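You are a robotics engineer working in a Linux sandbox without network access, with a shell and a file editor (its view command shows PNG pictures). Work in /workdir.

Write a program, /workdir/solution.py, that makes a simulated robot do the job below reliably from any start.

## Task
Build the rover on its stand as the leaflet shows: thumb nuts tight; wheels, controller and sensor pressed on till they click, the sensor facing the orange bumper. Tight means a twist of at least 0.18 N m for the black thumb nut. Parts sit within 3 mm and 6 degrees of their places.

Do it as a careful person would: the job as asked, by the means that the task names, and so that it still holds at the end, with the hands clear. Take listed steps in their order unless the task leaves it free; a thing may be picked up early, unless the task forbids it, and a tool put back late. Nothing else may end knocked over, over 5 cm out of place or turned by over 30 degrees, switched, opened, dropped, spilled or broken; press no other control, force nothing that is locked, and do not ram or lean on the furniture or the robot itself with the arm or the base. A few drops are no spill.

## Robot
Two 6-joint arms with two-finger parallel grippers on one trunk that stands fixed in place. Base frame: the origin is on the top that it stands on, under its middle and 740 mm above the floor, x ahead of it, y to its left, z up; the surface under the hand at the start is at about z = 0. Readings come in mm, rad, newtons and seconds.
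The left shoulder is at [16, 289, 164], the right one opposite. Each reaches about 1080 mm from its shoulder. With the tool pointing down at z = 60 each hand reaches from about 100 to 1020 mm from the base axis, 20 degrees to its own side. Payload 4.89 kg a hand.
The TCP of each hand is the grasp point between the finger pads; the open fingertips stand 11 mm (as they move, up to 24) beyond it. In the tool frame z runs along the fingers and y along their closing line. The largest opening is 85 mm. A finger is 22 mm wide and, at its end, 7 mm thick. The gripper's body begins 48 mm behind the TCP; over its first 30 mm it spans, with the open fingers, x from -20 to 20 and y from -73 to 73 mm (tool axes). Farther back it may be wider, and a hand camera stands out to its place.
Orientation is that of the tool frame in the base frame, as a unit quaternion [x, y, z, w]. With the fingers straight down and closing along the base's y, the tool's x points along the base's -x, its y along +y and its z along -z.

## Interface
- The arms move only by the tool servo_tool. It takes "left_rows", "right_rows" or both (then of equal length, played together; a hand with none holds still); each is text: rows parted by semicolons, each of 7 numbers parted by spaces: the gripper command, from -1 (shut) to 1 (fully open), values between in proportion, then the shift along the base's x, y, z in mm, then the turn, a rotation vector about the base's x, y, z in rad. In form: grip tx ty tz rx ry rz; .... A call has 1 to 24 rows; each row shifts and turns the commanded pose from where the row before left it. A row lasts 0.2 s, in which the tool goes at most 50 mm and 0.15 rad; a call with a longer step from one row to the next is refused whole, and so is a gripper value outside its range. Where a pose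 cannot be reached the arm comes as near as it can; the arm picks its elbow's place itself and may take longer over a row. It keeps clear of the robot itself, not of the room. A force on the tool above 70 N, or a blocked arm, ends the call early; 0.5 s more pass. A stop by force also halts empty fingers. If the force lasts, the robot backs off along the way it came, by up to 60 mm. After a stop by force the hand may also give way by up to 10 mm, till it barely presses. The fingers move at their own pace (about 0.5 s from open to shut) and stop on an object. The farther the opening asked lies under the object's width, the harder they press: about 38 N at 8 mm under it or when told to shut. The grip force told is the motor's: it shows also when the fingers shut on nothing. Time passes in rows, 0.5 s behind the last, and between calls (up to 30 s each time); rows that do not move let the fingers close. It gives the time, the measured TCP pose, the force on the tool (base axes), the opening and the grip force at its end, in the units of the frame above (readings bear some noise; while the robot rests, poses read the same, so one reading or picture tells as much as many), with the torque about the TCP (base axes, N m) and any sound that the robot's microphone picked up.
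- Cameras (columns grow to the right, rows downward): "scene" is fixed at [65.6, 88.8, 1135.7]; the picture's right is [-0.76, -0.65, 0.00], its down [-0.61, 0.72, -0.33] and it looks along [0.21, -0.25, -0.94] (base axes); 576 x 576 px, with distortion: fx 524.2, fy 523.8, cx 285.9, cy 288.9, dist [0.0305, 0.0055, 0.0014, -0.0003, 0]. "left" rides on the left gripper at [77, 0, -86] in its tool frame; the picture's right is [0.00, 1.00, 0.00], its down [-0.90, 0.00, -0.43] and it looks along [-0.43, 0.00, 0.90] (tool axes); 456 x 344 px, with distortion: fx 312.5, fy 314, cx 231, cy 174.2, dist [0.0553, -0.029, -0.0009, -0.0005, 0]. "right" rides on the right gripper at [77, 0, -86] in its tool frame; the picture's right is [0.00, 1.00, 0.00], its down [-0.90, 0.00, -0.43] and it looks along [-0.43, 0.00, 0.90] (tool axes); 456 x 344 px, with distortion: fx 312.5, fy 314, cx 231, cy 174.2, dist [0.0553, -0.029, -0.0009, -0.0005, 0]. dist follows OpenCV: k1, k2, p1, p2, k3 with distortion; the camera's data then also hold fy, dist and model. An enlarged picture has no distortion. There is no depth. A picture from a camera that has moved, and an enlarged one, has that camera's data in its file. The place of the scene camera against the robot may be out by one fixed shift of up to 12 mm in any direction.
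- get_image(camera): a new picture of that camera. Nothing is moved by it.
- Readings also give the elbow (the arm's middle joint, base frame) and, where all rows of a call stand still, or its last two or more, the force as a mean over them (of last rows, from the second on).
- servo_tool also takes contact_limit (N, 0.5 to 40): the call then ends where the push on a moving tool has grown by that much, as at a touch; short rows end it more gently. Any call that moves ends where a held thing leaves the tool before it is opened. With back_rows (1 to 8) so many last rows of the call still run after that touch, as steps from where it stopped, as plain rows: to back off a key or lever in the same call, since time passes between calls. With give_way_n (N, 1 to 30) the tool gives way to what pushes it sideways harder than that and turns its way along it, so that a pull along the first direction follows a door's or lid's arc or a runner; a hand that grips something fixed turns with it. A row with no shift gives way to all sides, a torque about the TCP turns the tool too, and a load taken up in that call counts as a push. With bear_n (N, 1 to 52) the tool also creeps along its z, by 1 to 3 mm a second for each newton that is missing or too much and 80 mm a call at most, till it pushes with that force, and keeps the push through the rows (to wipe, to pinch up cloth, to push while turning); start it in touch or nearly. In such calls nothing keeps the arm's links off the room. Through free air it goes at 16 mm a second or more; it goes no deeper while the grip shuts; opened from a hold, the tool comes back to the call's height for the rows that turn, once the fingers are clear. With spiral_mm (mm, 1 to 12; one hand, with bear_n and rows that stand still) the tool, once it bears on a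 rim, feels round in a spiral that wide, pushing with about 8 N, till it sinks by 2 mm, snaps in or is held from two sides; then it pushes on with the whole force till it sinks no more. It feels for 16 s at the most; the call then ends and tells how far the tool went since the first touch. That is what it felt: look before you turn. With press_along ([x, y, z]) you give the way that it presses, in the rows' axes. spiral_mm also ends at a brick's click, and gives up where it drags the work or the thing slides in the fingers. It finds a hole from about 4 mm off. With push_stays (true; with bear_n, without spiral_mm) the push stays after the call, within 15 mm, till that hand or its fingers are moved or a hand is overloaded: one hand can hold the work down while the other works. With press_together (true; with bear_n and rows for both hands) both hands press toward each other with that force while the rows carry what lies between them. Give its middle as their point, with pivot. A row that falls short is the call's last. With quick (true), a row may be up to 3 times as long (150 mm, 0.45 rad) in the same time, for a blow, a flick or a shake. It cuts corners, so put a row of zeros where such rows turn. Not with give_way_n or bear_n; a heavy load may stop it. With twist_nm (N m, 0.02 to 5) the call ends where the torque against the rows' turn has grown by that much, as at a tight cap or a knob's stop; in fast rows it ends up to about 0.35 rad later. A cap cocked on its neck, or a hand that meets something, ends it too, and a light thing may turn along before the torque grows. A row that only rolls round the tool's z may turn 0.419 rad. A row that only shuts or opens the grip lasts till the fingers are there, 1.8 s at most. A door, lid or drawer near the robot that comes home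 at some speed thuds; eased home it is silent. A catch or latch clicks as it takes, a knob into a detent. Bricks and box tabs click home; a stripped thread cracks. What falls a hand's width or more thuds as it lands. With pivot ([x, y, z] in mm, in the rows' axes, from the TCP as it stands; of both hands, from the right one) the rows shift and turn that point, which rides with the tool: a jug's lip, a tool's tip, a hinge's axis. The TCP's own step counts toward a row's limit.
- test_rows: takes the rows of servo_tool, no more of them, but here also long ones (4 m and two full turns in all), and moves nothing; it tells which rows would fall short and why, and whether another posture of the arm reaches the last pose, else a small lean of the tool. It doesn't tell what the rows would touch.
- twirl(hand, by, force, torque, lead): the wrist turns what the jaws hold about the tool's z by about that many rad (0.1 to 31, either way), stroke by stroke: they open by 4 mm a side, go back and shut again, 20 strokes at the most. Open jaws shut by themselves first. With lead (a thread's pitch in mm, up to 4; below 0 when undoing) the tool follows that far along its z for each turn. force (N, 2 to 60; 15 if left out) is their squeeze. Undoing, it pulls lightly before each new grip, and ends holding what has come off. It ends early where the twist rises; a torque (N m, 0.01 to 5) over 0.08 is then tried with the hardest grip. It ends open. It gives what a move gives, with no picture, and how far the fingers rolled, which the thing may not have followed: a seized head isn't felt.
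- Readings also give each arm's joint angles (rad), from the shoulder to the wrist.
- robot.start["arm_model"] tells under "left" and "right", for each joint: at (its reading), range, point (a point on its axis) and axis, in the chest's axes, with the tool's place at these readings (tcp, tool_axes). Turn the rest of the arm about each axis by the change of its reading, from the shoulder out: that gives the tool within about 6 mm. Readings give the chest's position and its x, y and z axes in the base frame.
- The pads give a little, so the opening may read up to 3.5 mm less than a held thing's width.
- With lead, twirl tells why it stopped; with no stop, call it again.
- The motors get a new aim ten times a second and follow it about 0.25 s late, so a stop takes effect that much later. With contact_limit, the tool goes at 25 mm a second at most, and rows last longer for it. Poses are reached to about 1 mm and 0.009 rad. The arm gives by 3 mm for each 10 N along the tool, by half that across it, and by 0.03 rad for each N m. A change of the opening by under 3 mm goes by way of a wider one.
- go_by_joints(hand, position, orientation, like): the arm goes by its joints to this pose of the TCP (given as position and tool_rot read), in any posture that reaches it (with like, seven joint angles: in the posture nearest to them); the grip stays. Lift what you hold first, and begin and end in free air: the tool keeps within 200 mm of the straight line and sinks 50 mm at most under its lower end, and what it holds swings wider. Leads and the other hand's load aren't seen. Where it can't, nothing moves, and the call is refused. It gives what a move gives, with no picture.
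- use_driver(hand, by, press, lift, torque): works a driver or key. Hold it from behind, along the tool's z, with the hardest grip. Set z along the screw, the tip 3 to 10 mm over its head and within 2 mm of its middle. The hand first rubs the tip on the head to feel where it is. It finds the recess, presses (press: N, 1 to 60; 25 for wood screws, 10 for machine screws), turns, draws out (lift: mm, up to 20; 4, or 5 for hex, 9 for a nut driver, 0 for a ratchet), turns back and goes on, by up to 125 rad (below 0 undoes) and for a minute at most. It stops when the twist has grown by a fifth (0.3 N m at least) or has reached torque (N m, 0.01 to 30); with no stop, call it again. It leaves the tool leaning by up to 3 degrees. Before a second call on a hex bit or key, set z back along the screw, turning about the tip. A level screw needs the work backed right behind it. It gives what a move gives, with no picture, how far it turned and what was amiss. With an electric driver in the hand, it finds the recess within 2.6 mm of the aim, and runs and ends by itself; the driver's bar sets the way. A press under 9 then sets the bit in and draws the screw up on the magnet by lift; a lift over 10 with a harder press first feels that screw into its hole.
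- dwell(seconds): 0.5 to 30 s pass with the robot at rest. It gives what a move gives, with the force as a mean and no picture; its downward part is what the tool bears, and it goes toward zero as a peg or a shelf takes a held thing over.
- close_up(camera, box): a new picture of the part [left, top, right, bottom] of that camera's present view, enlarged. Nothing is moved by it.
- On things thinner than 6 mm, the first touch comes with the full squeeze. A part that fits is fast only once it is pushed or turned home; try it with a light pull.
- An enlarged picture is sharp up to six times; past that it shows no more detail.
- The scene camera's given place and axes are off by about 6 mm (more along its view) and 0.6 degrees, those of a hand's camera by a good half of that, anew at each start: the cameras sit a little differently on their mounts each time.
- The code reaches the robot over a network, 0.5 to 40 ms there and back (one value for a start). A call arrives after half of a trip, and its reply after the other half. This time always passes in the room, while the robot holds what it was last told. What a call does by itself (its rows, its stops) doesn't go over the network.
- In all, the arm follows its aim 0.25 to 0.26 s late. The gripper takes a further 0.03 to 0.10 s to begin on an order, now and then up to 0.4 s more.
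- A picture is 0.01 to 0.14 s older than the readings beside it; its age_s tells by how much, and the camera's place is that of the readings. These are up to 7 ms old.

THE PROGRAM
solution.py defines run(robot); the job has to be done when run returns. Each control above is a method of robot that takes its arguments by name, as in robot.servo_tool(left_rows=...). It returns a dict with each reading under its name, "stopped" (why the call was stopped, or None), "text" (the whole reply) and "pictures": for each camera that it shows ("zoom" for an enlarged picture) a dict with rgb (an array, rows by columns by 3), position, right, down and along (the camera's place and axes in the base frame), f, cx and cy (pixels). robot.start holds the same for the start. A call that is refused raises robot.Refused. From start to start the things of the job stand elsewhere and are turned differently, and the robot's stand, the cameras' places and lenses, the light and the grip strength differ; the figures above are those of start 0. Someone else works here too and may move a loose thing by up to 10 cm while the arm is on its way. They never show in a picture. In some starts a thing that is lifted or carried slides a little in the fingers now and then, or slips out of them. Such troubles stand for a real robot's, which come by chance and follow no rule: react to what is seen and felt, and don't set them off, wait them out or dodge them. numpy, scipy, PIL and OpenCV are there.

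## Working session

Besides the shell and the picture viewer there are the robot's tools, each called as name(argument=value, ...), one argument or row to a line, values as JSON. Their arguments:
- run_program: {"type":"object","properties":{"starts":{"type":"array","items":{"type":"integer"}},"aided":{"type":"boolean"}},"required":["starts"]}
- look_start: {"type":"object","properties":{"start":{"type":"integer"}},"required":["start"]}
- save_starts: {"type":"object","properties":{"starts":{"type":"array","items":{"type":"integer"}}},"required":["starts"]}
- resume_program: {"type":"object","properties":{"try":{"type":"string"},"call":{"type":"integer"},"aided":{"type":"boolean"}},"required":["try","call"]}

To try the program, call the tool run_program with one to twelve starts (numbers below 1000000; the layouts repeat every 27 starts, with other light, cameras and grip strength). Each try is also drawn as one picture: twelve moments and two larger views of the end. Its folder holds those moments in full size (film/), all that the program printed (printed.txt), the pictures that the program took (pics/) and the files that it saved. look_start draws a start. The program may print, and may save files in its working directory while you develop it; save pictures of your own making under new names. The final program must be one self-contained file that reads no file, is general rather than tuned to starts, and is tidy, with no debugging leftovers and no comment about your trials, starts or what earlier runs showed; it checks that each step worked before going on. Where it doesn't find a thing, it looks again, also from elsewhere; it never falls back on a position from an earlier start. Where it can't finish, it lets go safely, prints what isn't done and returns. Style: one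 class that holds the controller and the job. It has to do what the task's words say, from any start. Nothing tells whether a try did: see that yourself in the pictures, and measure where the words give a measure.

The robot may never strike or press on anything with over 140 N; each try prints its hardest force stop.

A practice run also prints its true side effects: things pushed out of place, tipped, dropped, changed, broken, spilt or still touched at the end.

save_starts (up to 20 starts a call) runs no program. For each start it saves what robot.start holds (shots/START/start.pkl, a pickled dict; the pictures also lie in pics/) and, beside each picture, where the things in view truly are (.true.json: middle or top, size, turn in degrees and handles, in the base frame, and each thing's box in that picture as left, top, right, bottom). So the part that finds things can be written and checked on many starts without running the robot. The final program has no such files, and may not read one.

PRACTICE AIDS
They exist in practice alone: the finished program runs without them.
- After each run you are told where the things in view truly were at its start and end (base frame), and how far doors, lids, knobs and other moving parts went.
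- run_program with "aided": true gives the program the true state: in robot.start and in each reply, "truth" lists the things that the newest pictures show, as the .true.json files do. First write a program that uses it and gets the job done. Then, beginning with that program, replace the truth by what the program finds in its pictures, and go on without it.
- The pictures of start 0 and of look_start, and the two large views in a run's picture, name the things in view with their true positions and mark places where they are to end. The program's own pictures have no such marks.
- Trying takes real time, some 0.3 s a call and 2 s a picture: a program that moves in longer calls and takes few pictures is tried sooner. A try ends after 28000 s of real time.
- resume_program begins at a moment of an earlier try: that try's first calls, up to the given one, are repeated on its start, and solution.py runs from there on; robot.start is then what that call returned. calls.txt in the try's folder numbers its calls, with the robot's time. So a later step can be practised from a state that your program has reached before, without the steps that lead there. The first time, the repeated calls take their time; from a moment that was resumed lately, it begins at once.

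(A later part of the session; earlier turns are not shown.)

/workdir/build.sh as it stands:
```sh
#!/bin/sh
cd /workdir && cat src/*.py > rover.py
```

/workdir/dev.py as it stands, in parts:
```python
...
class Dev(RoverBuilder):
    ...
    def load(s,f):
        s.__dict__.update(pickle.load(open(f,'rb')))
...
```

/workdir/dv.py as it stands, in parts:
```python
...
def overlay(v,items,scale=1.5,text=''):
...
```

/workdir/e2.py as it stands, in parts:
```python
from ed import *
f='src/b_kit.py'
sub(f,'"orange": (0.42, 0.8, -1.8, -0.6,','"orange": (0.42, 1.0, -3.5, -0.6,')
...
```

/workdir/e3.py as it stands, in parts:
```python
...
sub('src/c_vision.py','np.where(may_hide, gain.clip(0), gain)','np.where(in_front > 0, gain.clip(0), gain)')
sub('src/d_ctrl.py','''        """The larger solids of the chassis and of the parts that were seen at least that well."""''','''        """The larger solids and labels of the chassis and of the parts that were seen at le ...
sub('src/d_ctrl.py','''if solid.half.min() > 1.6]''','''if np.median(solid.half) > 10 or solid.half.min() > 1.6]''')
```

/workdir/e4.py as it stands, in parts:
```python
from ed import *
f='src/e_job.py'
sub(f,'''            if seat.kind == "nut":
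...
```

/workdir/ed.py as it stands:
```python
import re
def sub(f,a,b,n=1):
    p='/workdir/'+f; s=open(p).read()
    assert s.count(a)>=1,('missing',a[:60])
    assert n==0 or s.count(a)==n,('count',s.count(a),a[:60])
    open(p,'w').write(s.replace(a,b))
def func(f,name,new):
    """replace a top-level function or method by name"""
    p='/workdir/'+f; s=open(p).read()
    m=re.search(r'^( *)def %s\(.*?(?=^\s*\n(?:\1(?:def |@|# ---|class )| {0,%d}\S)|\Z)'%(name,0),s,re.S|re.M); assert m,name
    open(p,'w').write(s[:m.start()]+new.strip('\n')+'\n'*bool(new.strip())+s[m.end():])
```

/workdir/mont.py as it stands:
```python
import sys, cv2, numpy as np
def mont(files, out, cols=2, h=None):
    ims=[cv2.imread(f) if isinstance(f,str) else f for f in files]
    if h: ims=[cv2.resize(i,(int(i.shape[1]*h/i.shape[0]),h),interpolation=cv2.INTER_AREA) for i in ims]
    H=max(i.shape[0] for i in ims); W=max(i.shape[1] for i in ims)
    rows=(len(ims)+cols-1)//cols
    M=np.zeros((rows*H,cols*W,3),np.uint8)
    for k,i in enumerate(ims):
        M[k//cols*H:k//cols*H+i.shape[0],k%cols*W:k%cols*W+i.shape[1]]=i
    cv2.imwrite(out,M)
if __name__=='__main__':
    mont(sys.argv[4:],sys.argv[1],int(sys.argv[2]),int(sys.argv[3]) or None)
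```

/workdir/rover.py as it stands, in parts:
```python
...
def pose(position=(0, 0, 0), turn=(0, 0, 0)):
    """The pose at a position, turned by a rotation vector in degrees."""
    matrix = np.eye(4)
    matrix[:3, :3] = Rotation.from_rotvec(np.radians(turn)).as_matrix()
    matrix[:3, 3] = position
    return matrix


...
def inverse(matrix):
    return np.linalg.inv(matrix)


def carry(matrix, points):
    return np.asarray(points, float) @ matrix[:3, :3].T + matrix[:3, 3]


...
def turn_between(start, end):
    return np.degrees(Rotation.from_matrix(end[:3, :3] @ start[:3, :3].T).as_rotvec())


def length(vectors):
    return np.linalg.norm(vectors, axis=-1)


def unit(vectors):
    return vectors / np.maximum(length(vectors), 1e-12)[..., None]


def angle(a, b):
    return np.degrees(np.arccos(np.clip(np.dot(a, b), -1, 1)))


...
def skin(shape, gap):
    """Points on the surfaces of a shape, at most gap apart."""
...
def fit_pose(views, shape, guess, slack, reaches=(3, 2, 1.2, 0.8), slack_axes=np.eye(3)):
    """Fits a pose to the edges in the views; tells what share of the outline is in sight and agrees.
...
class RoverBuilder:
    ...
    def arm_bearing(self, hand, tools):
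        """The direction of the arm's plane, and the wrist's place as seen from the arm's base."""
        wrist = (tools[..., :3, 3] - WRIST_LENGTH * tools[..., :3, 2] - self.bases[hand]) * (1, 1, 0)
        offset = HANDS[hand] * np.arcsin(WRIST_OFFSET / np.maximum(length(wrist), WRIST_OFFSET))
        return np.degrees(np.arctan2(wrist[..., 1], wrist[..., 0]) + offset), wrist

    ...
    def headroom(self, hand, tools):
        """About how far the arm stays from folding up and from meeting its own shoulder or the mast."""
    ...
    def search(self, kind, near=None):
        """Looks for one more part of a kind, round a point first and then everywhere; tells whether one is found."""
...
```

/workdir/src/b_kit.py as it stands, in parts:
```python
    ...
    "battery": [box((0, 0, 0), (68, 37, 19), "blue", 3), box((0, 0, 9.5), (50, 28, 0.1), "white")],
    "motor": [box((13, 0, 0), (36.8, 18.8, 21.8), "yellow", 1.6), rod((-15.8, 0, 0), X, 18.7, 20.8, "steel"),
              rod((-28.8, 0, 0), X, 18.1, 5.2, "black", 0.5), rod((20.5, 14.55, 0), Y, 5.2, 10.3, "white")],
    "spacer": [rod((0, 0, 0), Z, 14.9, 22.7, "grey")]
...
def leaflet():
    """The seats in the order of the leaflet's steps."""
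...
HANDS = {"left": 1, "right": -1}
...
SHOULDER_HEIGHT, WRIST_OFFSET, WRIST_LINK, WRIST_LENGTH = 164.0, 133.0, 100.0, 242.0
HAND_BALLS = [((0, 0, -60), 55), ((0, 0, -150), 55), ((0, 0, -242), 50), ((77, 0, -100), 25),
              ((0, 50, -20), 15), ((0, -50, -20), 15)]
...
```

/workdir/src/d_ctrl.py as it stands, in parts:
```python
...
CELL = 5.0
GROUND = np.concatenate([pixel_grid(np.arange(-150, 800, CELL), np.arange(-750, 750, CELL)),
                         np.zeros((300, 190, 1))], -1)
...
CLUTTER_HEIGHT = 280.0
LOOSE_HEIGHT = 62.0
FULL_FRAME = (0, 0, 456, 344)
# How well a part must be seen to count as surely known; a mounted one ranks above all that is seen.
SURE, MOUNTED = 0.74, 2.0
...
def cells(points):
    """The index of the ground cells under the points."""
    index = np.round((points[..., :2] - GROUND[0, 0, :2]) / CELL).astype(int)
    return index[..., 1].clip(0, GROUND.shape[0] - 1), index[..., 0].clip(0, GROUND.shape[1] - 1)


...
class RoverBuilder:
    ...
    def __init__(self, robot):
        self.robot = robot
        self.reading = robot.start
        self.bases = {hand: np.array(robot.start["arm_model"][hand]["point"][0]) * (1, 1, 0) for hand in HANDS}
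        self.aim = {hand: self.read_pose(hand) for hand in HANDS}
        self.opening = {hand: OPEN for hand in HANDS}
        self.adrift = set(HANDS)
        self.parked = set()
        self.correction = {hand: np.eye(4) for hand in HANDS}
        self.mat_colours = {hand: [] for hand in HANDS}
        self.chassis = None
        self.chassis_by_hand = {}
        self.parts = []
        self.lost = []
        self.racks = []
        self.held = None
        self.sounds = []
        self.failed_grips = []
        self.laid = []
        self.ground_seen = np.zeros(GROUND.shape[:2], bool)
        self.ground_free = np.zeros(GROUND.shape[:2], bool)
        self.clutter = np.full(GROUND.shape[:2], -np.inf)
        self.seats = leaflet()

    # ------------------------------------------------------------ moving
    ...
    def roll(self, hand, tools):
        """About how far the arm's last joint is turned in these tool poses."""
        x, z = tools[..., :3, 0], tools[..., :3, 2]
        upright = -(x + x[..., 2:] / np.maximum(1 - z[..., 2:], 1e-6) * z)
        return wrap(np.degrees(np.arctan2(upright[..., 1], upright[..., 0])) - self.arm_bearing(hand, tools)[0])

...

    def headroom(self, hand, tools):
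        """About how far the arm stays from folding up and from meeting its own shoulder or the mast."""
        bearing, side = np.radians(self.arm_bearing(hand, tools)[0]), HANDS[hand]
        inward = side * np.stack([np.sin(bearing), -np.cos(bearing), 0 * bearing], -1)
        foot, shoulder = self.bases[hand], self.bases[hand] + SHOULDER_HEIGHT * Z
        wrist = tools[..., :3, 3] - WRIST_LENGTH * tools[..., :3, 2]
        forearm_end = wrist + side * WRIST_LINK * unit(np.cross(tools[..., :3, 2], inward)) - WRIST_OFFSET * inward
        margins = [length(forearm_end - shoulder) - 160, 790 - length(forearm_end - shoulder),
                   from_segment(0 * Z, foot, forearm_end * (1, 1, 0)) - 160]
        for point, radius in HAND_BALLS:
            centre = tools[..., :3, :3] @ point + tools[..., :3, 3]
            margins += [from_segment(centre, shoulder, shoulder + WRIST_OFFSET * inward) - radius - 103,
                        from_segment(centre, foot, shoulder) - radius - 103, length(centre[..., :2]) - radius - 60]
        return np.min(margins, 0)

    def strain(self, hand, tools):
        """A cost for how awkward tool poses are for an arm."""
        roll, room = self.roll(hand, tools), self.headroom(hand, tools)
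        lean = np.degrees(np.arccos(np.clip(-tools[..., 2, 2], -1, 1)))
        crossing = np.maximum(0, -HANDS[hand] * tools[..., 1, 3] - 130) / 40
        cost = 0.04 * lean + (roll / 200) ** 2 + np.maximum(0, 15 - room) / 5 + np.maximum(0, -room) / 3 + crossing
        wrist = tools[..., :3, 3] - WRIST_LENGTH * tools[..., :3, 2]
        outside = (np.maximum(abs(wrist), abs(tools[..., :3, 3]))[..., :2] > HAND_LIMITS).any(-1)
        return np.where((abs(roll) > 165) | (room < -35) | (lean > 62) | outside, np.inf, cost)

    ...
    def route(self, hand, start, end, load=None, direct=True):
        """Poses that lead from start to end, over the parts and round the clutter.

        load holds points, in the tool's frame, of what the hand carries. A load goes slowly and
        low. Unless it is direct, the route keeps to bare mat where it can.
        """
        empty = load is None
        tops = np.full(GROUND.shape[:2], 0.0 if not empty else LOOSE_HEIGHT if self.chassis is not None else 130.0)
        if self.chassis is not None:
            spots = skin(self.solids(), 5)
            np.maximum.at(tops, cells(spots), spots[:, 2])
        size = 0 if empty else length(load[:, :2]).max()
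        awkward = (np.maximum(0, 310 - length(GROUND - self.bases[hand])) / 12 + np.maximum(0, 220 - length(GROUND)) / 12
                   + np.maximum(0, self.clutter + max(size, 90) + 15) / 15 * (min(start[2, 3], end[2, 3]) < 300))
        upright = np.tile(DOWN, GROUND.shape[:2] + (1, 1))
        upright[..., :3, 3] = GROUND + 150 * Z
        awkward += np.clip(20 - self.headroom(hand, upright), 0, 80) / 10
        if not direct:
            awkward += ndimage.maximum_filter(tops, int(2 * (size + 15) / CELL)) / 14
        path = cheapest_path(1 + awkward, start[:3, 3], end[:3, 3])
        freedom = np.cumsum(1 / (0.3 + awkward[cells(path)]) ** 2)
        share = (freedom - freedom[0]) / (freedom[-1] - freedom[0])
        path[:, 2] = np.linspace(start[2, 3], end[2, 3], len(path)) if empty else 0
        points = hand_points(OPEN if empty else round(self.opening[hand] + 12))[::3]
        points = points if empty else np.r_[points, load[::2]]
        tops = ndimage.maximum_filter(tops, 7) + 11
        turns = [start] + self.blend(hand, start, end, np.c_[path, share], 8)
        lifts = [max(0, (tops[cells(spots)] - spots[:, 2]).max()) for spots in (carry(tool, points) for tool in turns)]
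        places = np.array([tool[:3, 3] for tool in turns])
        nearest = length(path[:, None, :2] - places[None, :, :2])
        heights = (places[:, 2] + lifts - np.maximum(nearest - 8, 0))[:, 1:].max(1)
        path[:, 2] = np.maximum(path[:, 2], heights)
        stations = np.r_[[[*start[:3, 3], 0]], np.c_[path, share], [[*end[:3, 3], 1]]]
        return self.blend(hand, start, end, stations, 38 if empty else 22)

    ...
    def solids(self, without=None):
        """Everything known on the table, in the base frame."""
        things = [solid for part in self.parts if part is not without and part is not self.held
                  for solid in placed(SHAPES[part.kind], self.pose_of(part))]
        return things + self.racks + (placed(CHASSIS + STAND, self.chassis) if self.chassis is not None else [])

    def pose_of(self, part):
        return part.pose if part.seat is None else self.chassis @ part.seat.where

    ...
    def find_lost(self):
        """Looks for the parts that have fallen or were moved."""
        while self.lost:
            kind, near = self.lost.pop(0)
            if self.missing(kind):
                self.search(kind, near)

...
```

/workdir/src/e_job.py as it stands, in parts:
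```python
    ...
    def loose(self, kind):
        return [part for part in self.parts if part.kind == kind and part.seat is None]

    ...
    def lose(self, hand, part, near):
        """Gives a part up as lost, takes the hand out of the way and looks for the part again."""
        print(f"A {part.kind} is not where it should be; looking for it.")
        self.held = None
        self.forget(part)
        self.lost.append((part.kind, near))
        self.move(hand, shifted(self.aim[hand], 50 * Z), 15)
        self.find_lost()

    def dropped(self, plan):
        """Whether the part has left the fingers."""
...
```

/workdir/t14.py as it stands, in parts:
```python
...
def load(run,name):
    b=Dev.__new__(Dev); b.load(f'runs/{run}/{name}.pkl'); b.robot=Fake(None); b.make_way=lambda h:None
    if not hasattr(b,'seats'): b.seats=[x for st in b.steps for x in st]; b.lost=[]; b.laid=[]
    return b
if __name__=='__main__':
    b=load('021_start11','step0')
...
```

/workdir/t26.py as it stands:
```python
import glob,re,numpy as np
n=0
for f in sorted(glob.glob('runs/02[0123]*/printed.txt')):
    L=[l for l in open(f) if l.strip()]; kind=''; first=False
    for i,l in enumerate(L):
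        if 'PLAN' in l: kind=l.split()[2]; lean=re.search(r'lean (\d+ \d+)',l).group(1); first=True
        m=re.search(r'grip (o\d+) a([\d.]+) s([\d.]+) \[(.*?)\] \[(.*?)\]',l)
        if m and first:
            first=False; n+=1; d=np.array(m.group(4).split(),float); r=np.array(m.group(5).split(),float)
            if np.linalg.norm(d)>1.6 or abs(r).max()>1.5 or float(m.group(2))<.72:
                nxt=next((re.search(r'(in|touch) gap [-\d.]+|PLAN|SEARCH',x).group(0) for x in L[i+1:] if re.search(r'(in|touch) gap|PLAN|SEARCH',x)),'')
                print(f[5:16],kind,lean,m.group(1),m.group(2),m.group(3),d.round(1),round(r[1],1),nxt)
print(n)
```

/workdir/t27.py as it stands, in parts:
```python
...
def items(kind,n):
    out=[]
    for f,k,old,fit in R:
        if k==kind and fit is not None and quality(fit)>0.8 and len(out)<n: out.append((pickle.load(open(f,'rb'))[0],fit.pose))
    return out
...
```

```bash
cd /workdir && grep -n '^ *13[78][0-9]' runs/024_start86/calls.txt | sed -n 5,14p | cut -c1-250; ls runs/024_start86/film; grep -l 'something outside' runs/*/printed.txt; python3 - <<'E'
import pickle,numpy as np
np.set_printoptions(precision=1,suppress=True)
s=pickle.load(open('shots/5/start.pkl','rb')); m=s['arm_model']['right']
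for k in m: print(k,np.array(m[k]).round(2).tolist())
E
```

```text
1374:1374 1881.6 s dwell
1375:1375 1881.7 s close_up
1376:1376 1881.7 s close_up
1377:1377 1883.1 s servo_tool
1378:1378 1884.1 s dwell
1379:1379 1884.2 s close_up
1380:1380 1885.1 s servo_tool
1381:1381 1886.1 s dwell
1382:1382 1886.1 s close_up
1383:1383 1888.8 s servo_tool
00_0s.png
01_51s.png
02_106s.png
03_173s.png
04_274s.png
05_419s.png
06_580s.png
07_844s.png
08_1105s.png
09_1365s.png
10_1716s.png
11_2095s.png
runs/021_start3/printed.txt
runs/024_start86/printed.txt
at [-0.36, -0.06, 0.0, 1.79, 1.73, 1.57, -0.36]
range [[-2.97, 2.97], [-1.66, 1.95], [0.0, 0.0], [0.03, 2.86], [-1.15, 4.76], [-2.97, 2.97], [-3.05, 3.05]]
point [[60.0, -420.0, 0.0], [109.1, -291.0, 0.0], [109.1, -291.0, 0.0], [39.8, -404.8, 424.3], [401.3, -542.5, 361.1], [446.5, -423.8, 361.1], [540.1, -459.4, 261.2]]
axis [[0.0, 0.0, 1.0], [0.36, 0.93, 0.0], [0.0, 0.0, 0.0], [0.36, 0.93, 0.0], [-0.36, -0.93, 0.0], [-0.93, 0.36, -0.0], [0.0, 0.0, -1.0]]Traceback (most recent call last):
  File "<stdin>", line 4, in <module>
numpy._core._exceptions._UFuncOutputCastingError: Cannot cast ufunc 'multiply' output from dtype('float64') to dtype('bool') with casting rule 'same_kind'
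```

View /workdir/runs/024_start86/film.png

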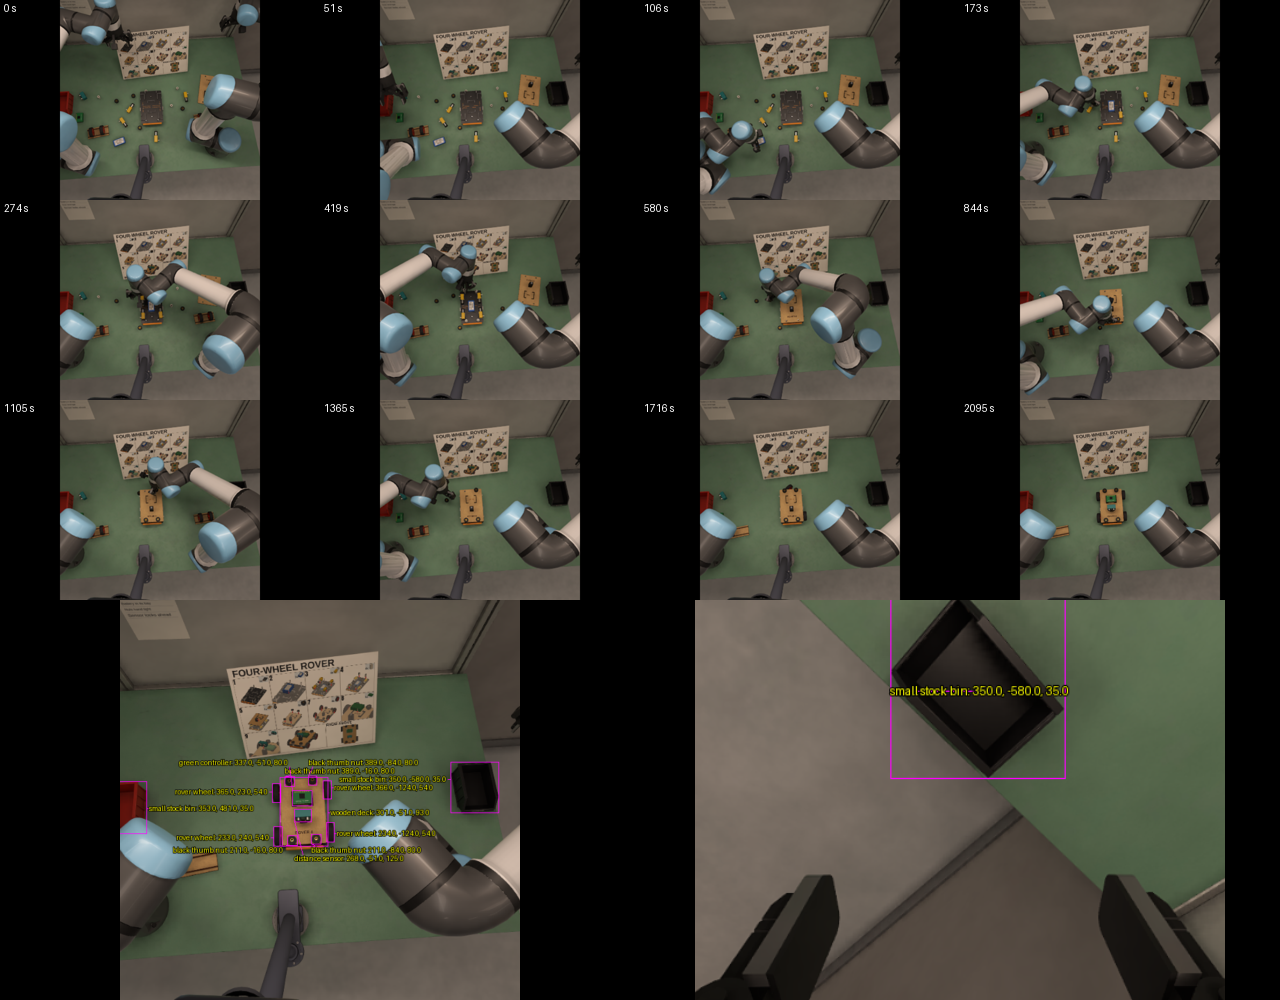

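```bash
cd /workdir && grep -B3 -A2 'something outside' runs/021_start3/printed.txt | cut -c1-200 | head -30; cat > t36.py <<'E'
from t14 import *
b=load('024_start86','seat17')
f=sorted(__import__('glob').glob('runs/024_start86/grip115.pkl'))[0]; view,kind,guess,fit=pickle.load(open(f,'rb')); T=view.tool; print(T.round(2))
hand='right'
def arm(hand,tools):
    bearing, side = np.radians(b.arm_bearing(hand, tools)[0]), HANDS[hand]
    inward = side * np.stack([np.sin(bearing), -np.cos(bearing), 0 * bearing], -1)
    wrist = tools[..., :3, 3] - WRIST_LENGTH * tools[..., :3, 2]
    fe = wrist + side * WRIST_LINK * unit(np.cross(tools[..., :3, 2], inward)) - WRIST_OFFSET * inward
    sh=b.bases[hand]+164*Z; d=length(fe-sh); a=(425**2-392**2+d*d)/(2*d); u=unit(fe-sh); n=unit(Z-u*u[2]); el=sh+a*u+np.sqrt(425**2-a*a)*n
    return wrist,fe+WRIST_OFFSET*inward,fe,el
print(arm(hand,T),b.headroom(hand,T))
E
python3 t36.py; python3 - <<'E'
import json,glob
seen={}
for f in sorted(glob.glob('/workdir/shots/5/pics/*.true.json')):
    for t in json.load(open(f))['things']:
        if not any(k in t['name'] for k in('motor','spacer','nut','wheel','battery')): print({k:v for k,v in t.items() if k!='box'})
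E
```

```text
[2356]   found nut [613.1 333.   82.3] 0.0
[2377]   locate nut o244 [ 685.44  567.57   64.88 -100.19 -121.68  -56.75] up [ 0.56  0.36 -0.75] a0.20 s0.83 -176
[2377]   found nut [685.4 567.6  64.9] 0.2
   #1709 stop: stopped in row 19 (left hand): the arm was blocked (forearm on something outside); the commanded pose is now t
[2397]   locate nut o247 [ 635.53  651.82    9.4  -147.18  -65.48  -53.17] up [ 0.61  0.08 -0.79] a0.15 s1.00 -180
[2397]   found nut [635.5 651.8   9.4] 0.15
[[  0.23   0.5    0.84 353.25]
 [  0.97  -0.    -0.26  61.07]
 [ -0.13   0.87  -0.48  62.61]
 [  0.     0.     0.     1.  ]]
(array([150.63, 124.07, 178.96]), array([111.63,  34.  , 159.82]), array([233.68, -18.84, 159.82]), array([ 160.4 , -188.11,  505.72])) 61.931899460961944
{'name': 'wooden deck', 'centre': [400.0, -424.0, 26.0], 'size': [130.0, 200.0, 52.0], 'yaw': 76.0, 'tilt': 0, 'foot_top_z': [0.0, 52.0]}
{'name': 'wooden deck', 'centre': [400.0, -424.0, 26.0], 'size': [130.0, 200.0, 52.0], 'yaw': 76.0, 'tilt': 0, 'foot_top_z': [0.0, 52.0]}
{'name': 'wooden deck', 'centre': [400.0, -424.0, 26.0], 'size': [130.0, 200.0, 52.0], 'yaw': 76.0, 'tilt': 0, 'foot_top_z': [0.0, 52.0]}
```

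```bash
cd /workdir && cat > e5.py <<'E'
from ed import *
sub('src/d_ctrl.py','''    def headroom(self, hand, tools):
        """About how far the arm stays from folding up and from meeting its own shoulder or the mast."""
        bearing, side = np.radians(self.arm_bearing(hand, tools)[0]), HANDS[hand]
        inward = side * np.stack([np.sin(bearing), -np.cos(bearing), 0 * bearing], -1)
        foot, shoulder = self.bases[hand], self.bases[hand] + SHOULDER_HEIGHT * Z
        wrist = tools[..., :3, 3] - WRIST_LENGTH * tools[..., :3, 2]
        forearm_end = wrist + side * WRIST_LINK * unit(np.cross(tools[..., :3, 2], inward)) - WRIST_OFFSET * inward
''','''    def forearm(self, hand, tools):
        """Where the forearm ends in these tool poses, and the direction from there to the wrist's joints."""
        bearing, side = np.radians(self.arm_bearing(hand, tools)[0]), HANDS[hand]
        inward = side * np.stack([np.sin(bearing), -np.cos(bearing), 0 * bearing], -1)
        wrist = tools[..., :3, 3] - WRIST_LENGTH * tools[..., :3, 2]
        return wrist + side * WRIST_LINK * unit(np.cross(tools[..., :3, 2], inward)) - WRIST_OFFSET * inward, inward

    def arm_dip(self, hand, tools):
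        """How far the forearm and the wrist's joints come too low over the things on the table."""
        end, inward = self.forearm(hand, tools)
        joints = [end + share * WRIST_OFFSET * inward for share in (0, 0.5, 1)]
        joints.append(end + 90 * unit(self.bases[hand] + 450 * Z - end))
        return reduce(np.maximum, (self.skyline[cells(joint)] - joint[..., 2] for joint in joints))

    def headroom(self, hand, tools):
        """About how far the arm stays from folding up and from meeting its own shoulder or the mast."""
        forearm_end, inward = self.forearm(hand, tools)
        foot, shoulder = self.bases[hand], self.bases[hand] + SHOULDER_HEIGHT * Z
''')
sub('src/d_ctrl.py','''        roll, room = self.roll(hand, tools), self.headroom(hand, tools)
''','''        roll, room, dip = self.roll(hand, tools), self.headroom(hand, tools), self.arm_dip(hand, tools)
''')
sub('src/d_ctrl.py','''        cost = 0.04 * lean + (roll / 200) ** 2 + np.maximum(0, 15 - room) / 5 + np.maximum(0, -room) / 3 + crossing
''','''        cramp = np.maximum(0, 15 - room) / 5 + np.maximum(0, -room) / 3 + np.maximum(0, dip + 20) / 5
        cost = 0.04 * lean + (roll / 200) ** 2 + cramp + crossing
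''')
sub('src/d_ctrl.py','(room < -35) | (lean > 62) | outside','(room < -35) | (dip > 0) | (lean > 62) | outside')
sub('src/d_ctrl.py','''        tops = np.full(GROUND.shape[:2], 0.0 if not empty else LOOSE_HEIGHT if self.chassis is not None else 130.0)
        if self.chassis is not None:
            spots = skin(self.solids(), 5)
            np.maximum.at(tops, cells(spots), spots[:, 2])
''','''        tops = self.heights(0.0 if not empty else LOOSE_HEIGHT if self.chassis is not None else 130.0)
''')
sub('src/d_ctrl.py','''        lifts = [max(0, (tops[cells(spots)] - spots[:, 2]).max()) for spots in (carry(tool, points) for tool in turns)]
''','''        lifts = [max(0, (tops[cells(spots)] - spots[:, 2]).max()) for spots in (carry(tool, points) for tool in turns)]
        lifts = np.maximum(lifts, self.arm_dip(hand, np.array(turns)))
''')
sub('src/d_ctrl.py','''    def pose_of(self, part):''','''    def heights(self, least):
        """A map of how high the known things stand."""
        tops = np.full(GROUND.shape[:2], least)
        if self.chassis is not None:
            spots = skin(self.solids(), 5)
            np.maximum.at(tops, cells(spots), spots[:, 2])
        return tops

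    def map_skyline(self):
        """Notes how high the middle of an arm's joint has to stay over each place."""
        offsets = np.arange(-JOINT_RADIUS, JOINT_RADIUS + 1, CELL)
        squares = JOINT_RADIUS ** 2 - offsets ** 2 - offsets[:, None] ** 2
        tops = np.maximum(self.heights(10.0), BIN_HEIGHT * (self.clutter > 0))
        self.skyline = ndimage.grey_dilation(tops, footprint=squares >= 0, structure=np.sqrt(squares.clip(0)))

    def pose_of(self, part):''')
sub('src/d_ctrl.py','''LOOSE_HEIGHT = 62.0
''','''LOOSE_HEIGHT = 62.0
BIN_HEIGHT = 80.0
''')
sub('src/b_kit.py','''HAND_BALLS =''','''JOINT_RADIUS = 65.0
HAND_BALLS =''')
sub('src/d_ctrl.py','''        self.seats = leaflet()
''','''        self.skyline = np.full(GROUND.shape[:2], 130 + JOINT_RADIUS)
        self.seats = leaflet()
''')
sub('src/e_job.py','''            self.find_lost()
            parts = (''','''            self.find_lost()
            self.map_skyline()
            parts = (''')
sub('t14.py','''    return b
''','''    b.map_skyline()
    return b
''',1)
E
PYTHONPATH=. python3 e5.py && ./build.sh && cat > t37.py <<'E'
# dip of the forearm in all grips that were made
from t14 import *
import glob,re
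out=[]
for run in sorted(glob.glob('runs/024_*')):
    b=load(run[5:],'survey'); L=open(run+'/printed.txt').read(); ev=re.findall(r'\] DONE (.*)|grip o(\d+)',L); k=0
    for done,n in ev:
        if done:
            seat=b.seats[k]; k+=1; c=b.loose(seat.kind)
            if c: q=c[0]; q.seat,q.quality,seat.part=seat,MOUNTED,q
            b.map_skyline()
        else:
            v,kind,g,f=pickle.load(open(f'{run}/grip{n}.pkl','rb')); out.append((round(float(b.arm_dip(v.hand,v.tool))+15),run[-2:],n,kind,round(b.forearm(v.hand,v.tool)[0][2]),round(angle(v.tool[:3,2],-Z))))
print(len(out)); print(sorted(out)[::-1][:14])
E
python3 t37.py
```

```text
169
[(23, '86', '115', 'wheel', 160, 61), (3, '86', '119', 'wheel', 177, 61), (0, '86', '117', 'wheel', 178, 59), (-61, '87', '31', 'motor', 221, 60), (-64, '86', '91', 'nut', 202, 30), (-85, '86', '67', 'nut', 240, 60), (-89, '94', '61', 'nut', 229, 30), (-89, '86', '121', 'wheel', 256, 33), (-93, '92', '74', 'wheel', 288, 15), (-103, '81', '22', 'motor', 254, 48), (-104, '86', '83', 'nut', 203, 30), (-113, '94', '71', 'wheel', 305, 0), (-113, '92', '70', 'wheel', 305, 0), (-113, '87', '95', 'wheel', 299, 15)]
```

```bash
cd /workdir && sed -i 's/^JOINT_RADIUS = 65.0/JOINT_RADIUS = 85.0/' src/b_kit.py && ./build.sh && grep -n 'JOINT_RADIUS\|skyline' rover.py && sed -i "s/runs\/02\[0123\]\*/runs\/024*/" t26.py && python3 t26.py
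```

```text
373:JOINT_RADIUS = 85.0
849:        self.skyline = np.full(GROUND.shape[:2], 130 + JOINT_RADIUS)
943:        return reduce(np.maximum, (self.skyline[cells(joint)] - joint[..., 2] for joint in joints))
1052:    def map_skyline(self):
1054:        offsets = np.arange(-JOINT_RADIUS, JOINT_RADIUS + 1, CELL)
1055:        squares = JOINT_RADIUS ** 2 - offsets ** 2 - offsets[:, None] ** 2
1057:        self.skyline = ndimage.grey_dilation(tops, footprint=squares >= 0, structure=np.sqrt(squares.clip(0)))
1901:            self.map_skyline()
024_start81 motor 0 0 o14 0.92 0.69 [-1.4 -0.2  2. ] -2.1 in gap -1.0
024_start81 motor 48 48 o22 0.87 0.69 [ 0.6 -0.3  1.9] 0.4 in gap 0.1
024_start81 wheel 15 15 o79 0.97 0.71 [-0.8 -0.1  1.7] 0.1 in gap -0.6
024_start81 wheel 33 15 o83 0.93 0.58 [ 0.2 -0.2  2.6] -3.5 in gap 0.5
024_start81 wheel 33 33 o87 0.88 0.99 [-2.6 -0.   5.4] 5.9 in gap 1.2
024_start83 battery 7 0 o6 0.98 0.94 [-1.7  0.1 -0.1] 1.0 in gap -0.6
024_start83 wheel 30 0 o78 0.96 0.96 [-3.3  0.1  1.1] -0.3 in gap 0.6
024_start84 motor 30 30 o27 0.94 0.94 [-1.3 -0.2  1.2] -3.2 PLAN
024_start84 motor 0 0 o29 0.80 0.68 [-1.2 -0.3  1.7] -2.2 in gap -1.6
024_start86 motor 0 0 o14 0.85 0.72 [-1.2  0.4  1.7] -1.9 in gap 4.9
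024_start86 motor 0 0 o18 0.88 0.73 [-1.8  0.3  1.8] -2.1 in gap -1.5
024_start87 motor 0 0 o33 0.87 0.64 [-0.8  0.1  1.6] -1.7 in gap -1.5
024_start87 motor 0 0 o37 0.89 0.73 [-1.8  0.2  2.4] -1.6 in gap -1.7
024_start89 motor 20 20 o13 0.85 0.54 [-1.5 -0.4  2. ] -2.5 in gap -1.2
024_start89 motor 20 20 o17 0.92 0.59 [-2.5 -0.3  1.9] -2.6 in gap -1.9
024_start89 motor 0 0 o21 0.87 0.82 [-1.1 -0.3  1.7] -2.0 in gap -0.9
024_start92 motor 15 15 o6 0.91 0.52 [ 1.8 -0.2 -3.3] 1.9 in gap 3.8
024_start92 motor 0 0 o24 0.92 0.77 [ 0.5 -0.3 -1.4] 1.7 in gap 1.7
024_start94 motor 0 0 o10 0.89 0.98 [-0.8 -0.3  0.9] 2.4 in gap -0.1
024_start94 motor 0 0 o19 0.87 0.98 [1.  0.8 1.4] -0.2 PLAN
024_start94 motor 0 0 o21 0.88 0.92 [-1.4 -0.   2. ] -2.1 in gap -1.3
024_start94 motor 15 15 o25 0.93 0.59 [-1.  -0.2  1.7] -2.6 in gap -0.5
024_start94 controller 0 0 o83 0.97 0.91 [-0.5 -0.2  1.9] 0.5 in gap -0.2
163
```

```bash
cd /workdir && python3 mont.py tmp/m.png 3 344 runs/024_start86/o014.jpg runs/024_start86/o018.jpg runs/024_start87/o037.jpg runs/024_start92/o006.jpg runs/024_start89/o017.jpg runs/024_start81/o087.jpg
```

```text
(no output)
```

View /workdir/tmp/m.png

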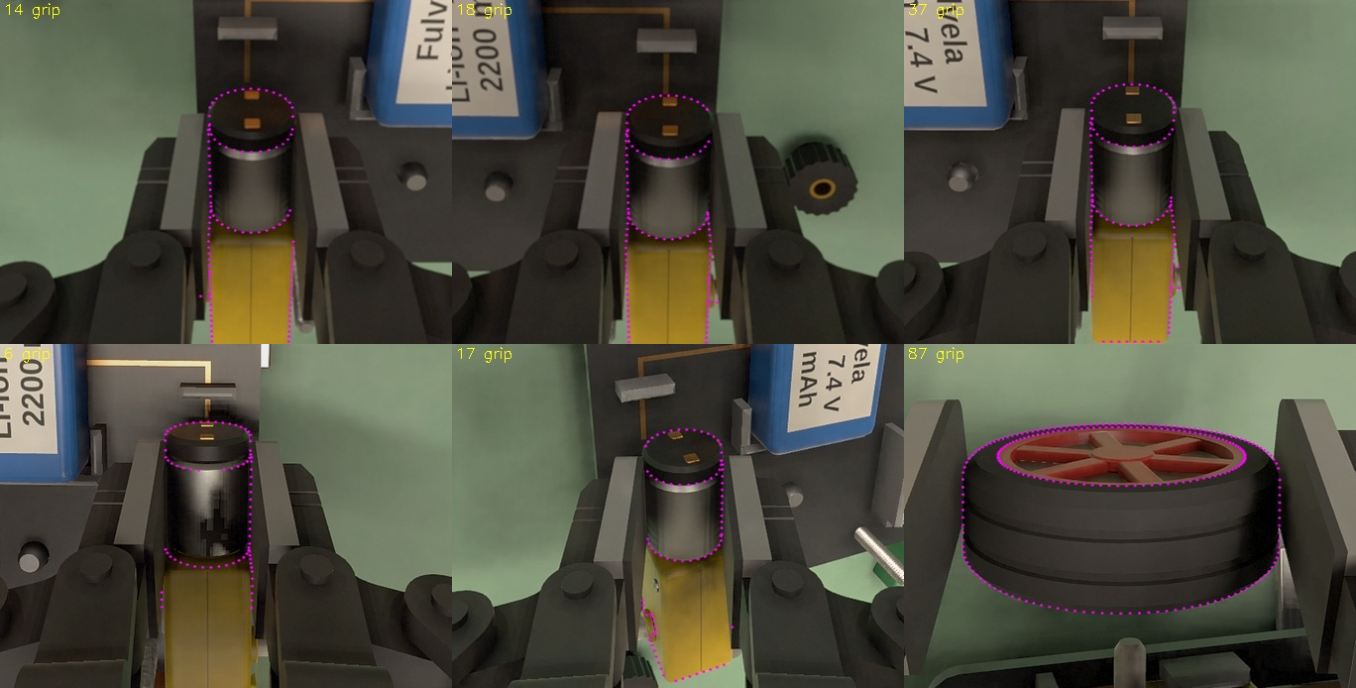

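```bash
cd /workdir && cat > t38.py <<'E'
from t14 import *
import glob,re,multiprocessing as mp
def cg(view,kind,guess,xs,gain):
    grip=inverse(view.tool)@guess; A=view.tool[:3,:3]
    fit=f0=fit_pose([view],SHAPES[kind],guess,(0.3,0.4,0.1,0.1,0.3,0.3),(1.5,1,0.8),A)
    for shift,turn in product((0*Z,3*Z,4*X,-4*X),(0,-7,7)):
        if fit.agreement>0.85: break
        start=view.tool@pose(shift+12*Z,turn*Y)@pose(-12*Z)@grip
        r=fit_pose([view],SHAPES[kind],start,(xs,0.4,3,0.2,6,0.3),(4,2.5,1.5,1,0.8),A)
        d=carry(inverse(view.tool),r.pose[:3,3])-grip[:3,3]; ray=unit(grip[:3,3]-CAMERA_MOUNT[:3,3])
        if r.agreement>fit.agreement+0.08 and r.agreement>f0.agreement+gain and r.shown>0.7*fit.shown: fit=r
    return f0.agreement,fit.agreement,((fit.pose-guess)[:3,3]@A).round(1),round((turn_between(guess,fit.pose)@A)[1],1)
def one(a):
    f,nxt=a; view,kind,guess,fit=pickle.load(open(f,'rb')); view=view._replace(rgb=view.rgb.astype(np.float32))
    r=cg(view,kind,guess,3,0.08)
    if length(r[2])<1.3 and abs(r[3])<1.5: return None
    return '%s %s a0 %.2f -> %.2f %s %s | %s'%(f[9:],kind,*r,nxt)
jobs=[]
for run in sorted(glob.glob('runs/024*')):
    L=[l for l in open(run+'/printed.txt') if l.strip()]
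    for i,l in enumerate(L):
        m=re.search(r'grip o(\d+)',l)
        if m: jobs.append((f'{run}/grip{m.group(1)}.pkl',next((re.search(r'(in|touch) gap [-\d.]+|PLAN|SEARCH',x).group(0) for x in L[i+1:] if re.search(r'(in|touch) gap|PLAN|SEARCH',x)),'')))
with mp.Pool(2) as P: print('\n'.join(r for r in P.map(one,jobs,4) if r))
E
python3 t38.py
```

```text
start81/grip14.pkl motor a0 0.79 -> 0.92 [-1.4 -0.2  2. ] -2.1 | in gap -1.0
start81/grip22.pkl motor a0 0.79 -> 0.88 [ 0.6 -0.3  1.9] 0.4 | in gap 0.1
start81/grip79.pkl wheel a0 0.82 -> 0.97 [-0.8 -0.1  1.7] 0.1 | in gap -0.6
start81/grip83.pkl wheel a0 0.34 -> 0.93 [ 0.2 -0.2  2.6] -3.5 | in gap 0.5
start81/grip87.pkl wheel a0 0.55 -> 0.88 [-2.6 -0.   5.4] 5.9 | in gap 1.2
start83/grip6.pkl battery a0 0.71 -> 0.98 [-1.7  0.1 -0.1] 1.0 | in gap -0.6
start83/grip78.pkl wheel a0 0.37 -> 0.96 [-3.3  0.1  1.1] -0.3 | in gap 0.6
start84/grip10.pkl battery a0 0.71 -> 0.96 [-0.5 -0.3  1.5] -0.2 | in gap -0.8
start84/grip27.pkl motor a0 0.80 -> 0.94 [-1.3 -0.2  1.2] -3.2 | PLAN
start84/grip29.pkl motor a0 0.71 -> 0.81 [-1.2 -0.3  1.6] -2.3 | in gap -1.6
start86/grip14.pkl motor a0 0.70 -> 0.78 [ 0.1  0.3 -1.1] -3.7 | in gap 4.9
start86/grip18.pkl motor a0 0.78 -> 0.88 [-1.8  0.3  1.8] -2.1 | in gap -1.5
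start87/grip33.pkl motor a0 0.72 -> 0.85 [-0.9  0.1  1.7] -1.9 | in gap -1.5
start87/grip37.pkl motor a0 0.75 -> 0.89 [-1.8  0.2  2.4] -1.5 | in gap -1.7
start89/grip13.pkl motor a0 0.70 -> 0.85 [-1.5 -0.4  2. ] -2.5 | in gap -1.2
start89/grip17.pkl motor a0 0.70 -> 0.92 [-2.5 -0.3  1.9] -2.6 | in gap -1.9
start89/grip21.pkl motor a0 0.76 -> 0.86 [-1.1 -0.3  1.7] -2.0 | in gap -0.9
start89/grip37.pkl spacer a0 0.96 -> 0.96 [ 1.4 -0.5  0.2] -0.5 | in gap 0.1
start89/grip65.pkl wheel a0 0.98 -> 0.98 [1.3 0.1 0. ] 0.1 | in gap 0.6
start92/grip6.pkl motor a0 0.79 -> 0.91 [ 1.8 -0.2 -3.3] 1.9 | in gap 3.8
start92/grip24.pkl motor a0 0.81 -> 0.89 [-1.4 -0.3  1.5] -2.0 | in gap 1.7
start92/grip82.pkl wheel a0 0.83 -> 0.96 [ 0.9 -0.1 -1.1] -1.3 | in gap 0.4
start94/grip10.pkl motor a0 0.79 -> 0.89 [-0.8 -0.3  0.9] 2.4 | in gap -0.1
start94/grip19.pkl motor a0 0.74 -> 0.87 [1.  0.8 1.4] -0.2 | PLAN
start94/grip21.pkl motor a0 0.77 -> 0.88 [-1.4 -0.   2. ] -2.1 | in gap -1.3
start94/grip25.pkl motor a0 0.84 -> 0.93 [-1.  -0.2  1.7] -2.6 | in gap -0.5
start94/grip83.pkl controller a0 0.74 -> 0.97 [-0.5 -0.2  1.9] 0.5 | in gap -0.2
```

```bash
cd /workdir && cat > t39.py <<'E'
from t14 import *
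import glob
ims=[]
for f in ('024_start86/grip18','024_start87/grip37','024_start94/grip21'):
    view,kind,guess,fit=pickle.load(open(f'runs/{f}.pkl','rb')); view=view._replace(rgb=view.rgb.astype(np.float32))
    f0=fit_pose([view],SHAPES[kind],guess,(0.3,0.4,0.1,0.1,0.3,0.3),(1.5,1,0.8),view.tool[:3,:3])
    v=view._replace(rgb=np.clip(view.rgb*1.8,0,255))
    ims.append(overlay(v,[(SHAPES[kind],f0.pose)],3)[220:820,480:1030])
cv2.imwrite('tmp/m.png',np.hstack(ims))
E
python3 t39.py
```

```text
(no output)
```

View /workdir/tmp/m.png

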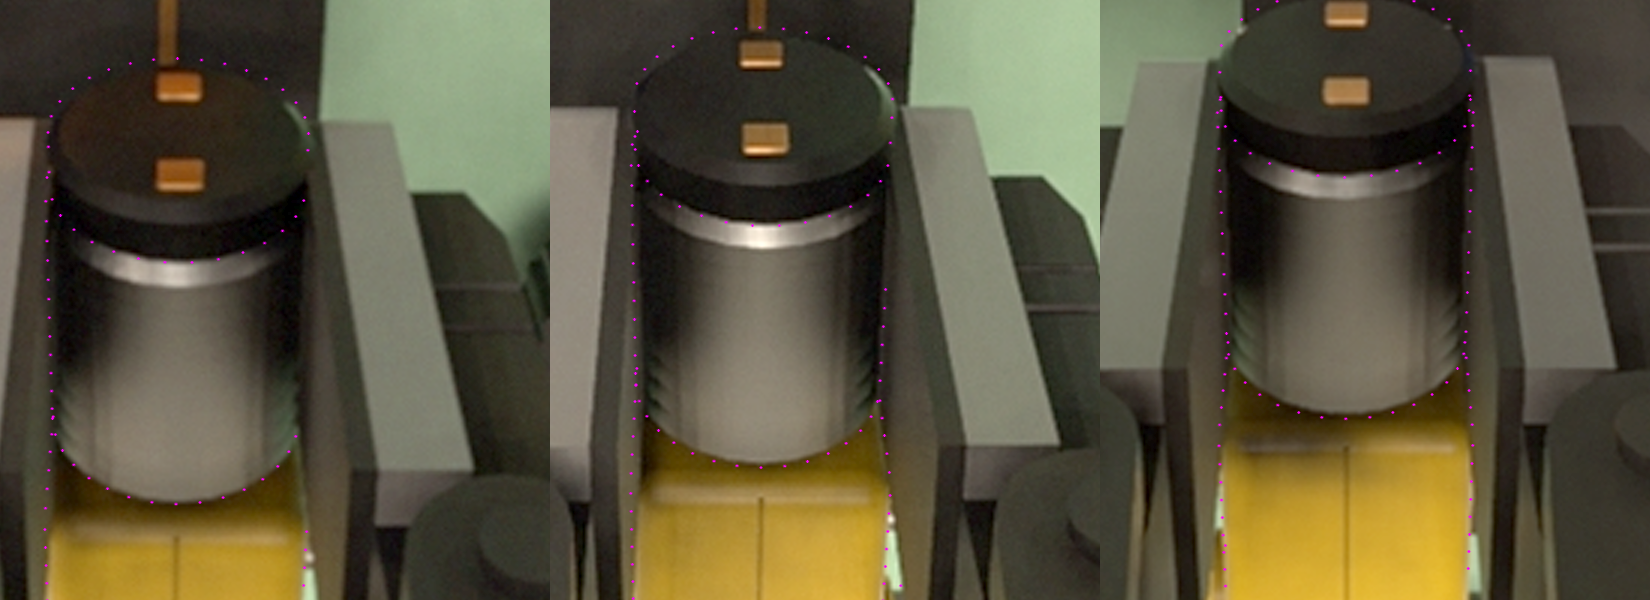

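```bash
cd /workdir && cat > e5.py <<'E'
from ed import *
sub('src/b_kit.py','X, 18.7, 20.8, "steel"),','X, 18.7, 20.8, "steel", 1.2),')
sub('src/b_kit.py','X, 18.1, 5.2, "black", 0.5)','X, 18.1, 5.2, "black", 1.2)')
E
PYTHONPATH=. python3 e5.py && ./build.sh && python3 t38.py | grep motor
```

```text
start81/grip22.pkl motor a0 0.74 -> 0.86 [ 1.  -0.3  1.2] 0.2 | in gap 0.1
start94/grip19.pkl motor a0 0.77 -> 0.87 [1.1 0.7 2.3] -3.6 | PLAN
```

```bash
cd /workdir && awk 'length>120{print FILENAME":"FNR": "$0}' src/*.py; python3 -m pyflakes rover.py 2>&1 | head; python3 - <<'E'
import ast,re
s=open('/workdir/rover.py').read(); t=ast.parse(s)
names=[n.name for n in ast.walk(t) if isinstance(n,ast.FunctionDef)]+[x.id for n in t.body if isinstance(n,ast.Assign) for tg in n.targets for x in ast.walk(tg) if isinstance(x,ast.Name)]
print([n for n in names if len(re.findall(r'\b%s\b'%n,s))<2])
print([a for a in set(re.findall(r'self\.(\w+) =',s)) if len(re.findall(r'\.%s\b'%a,s))<2])
E
```

```text
src/b_kit.py:36:             rod((0, 0, 9), Z, 9, 0.1, "brass"), rod((0, 0, 9), Z, 6.6, 0.2, "hole"), rod((0, 0, -9), Z, 8, 0.1, "hole")],
src/b_kit.py:133:         *(seat(f"{name} motor", "motor", axes(b * Y, a * b * Z, (45.5 * a, 50.55 * b, 11)), 13) for name, a, b in corners),
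src/b_kit.py:137:         *(seat(f"{name} wheel", "wheel", axes(b * Z, b * Y, (66 * a, 75.3 * b, 11)), 9, -b * Y) for name, a, b in corners),
src/c_vision.py:191:         shown = paints_met(placed(shape, shifted(posture, on_level(view, pixel, posture[2, 3]) * (1, 1, 0))), eye, sight)[0]
src/c_vision.py:257:         field, moves = edge_field(view, 1.2 * view.f / length(eye - point)), project(view, places) - project(view, point)
src/d_ctrl.py:211:         awkward = (np.maximum(0, 310 - length(GROUND - self.bases[hand])) / 12 + np.maximum(0, 220 - length(GROUND)) / 12
src/d_ctrl.py:432:         costs = np.array([self.strain(hand, tool) - 0.02 * abs(pitch) + 0.01 * length(turn_between(self.aim[hand], tool))
src/d_ctrl.py:482:         cores = [solid._replace(frame=shifted(solid.frame, -Z), half=np.maximum(solid.half - 2, 0.6)) for solid in blocks]
src/d_ctrl.py:529:         things = [solid for part in self.parts if part.quality >= least and part is not without and part is not self.held
src/d_ctrl.py:531:         return [solid for solid in things + placed(CHASSIS + STAND, self.chassis) if np.median(solid.half) > 10 or solid.half.min() > 1.6]
src/e_job.py:111:         cost = (np.maximum(0, 45 - room) / 6 + np.maximum(0, 330 - reach) / 15 + np.maximum(0, 200 - GROUND[..., 0]) / 15
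src/e_job.py:153:         home = min(same_poses(seat.kind, self.chassis @ seat.where), key=lambda each: length(turn_between(each, part.pose)))
src/e_job.py:157:         if length(np.cross(offset, way)) < 2.5 and offset @ way < seat.entry + 2 and length(turn_between(home, part.pose)) < 5:
python3.13: No module named pyflakes
['__init__']
[]
```

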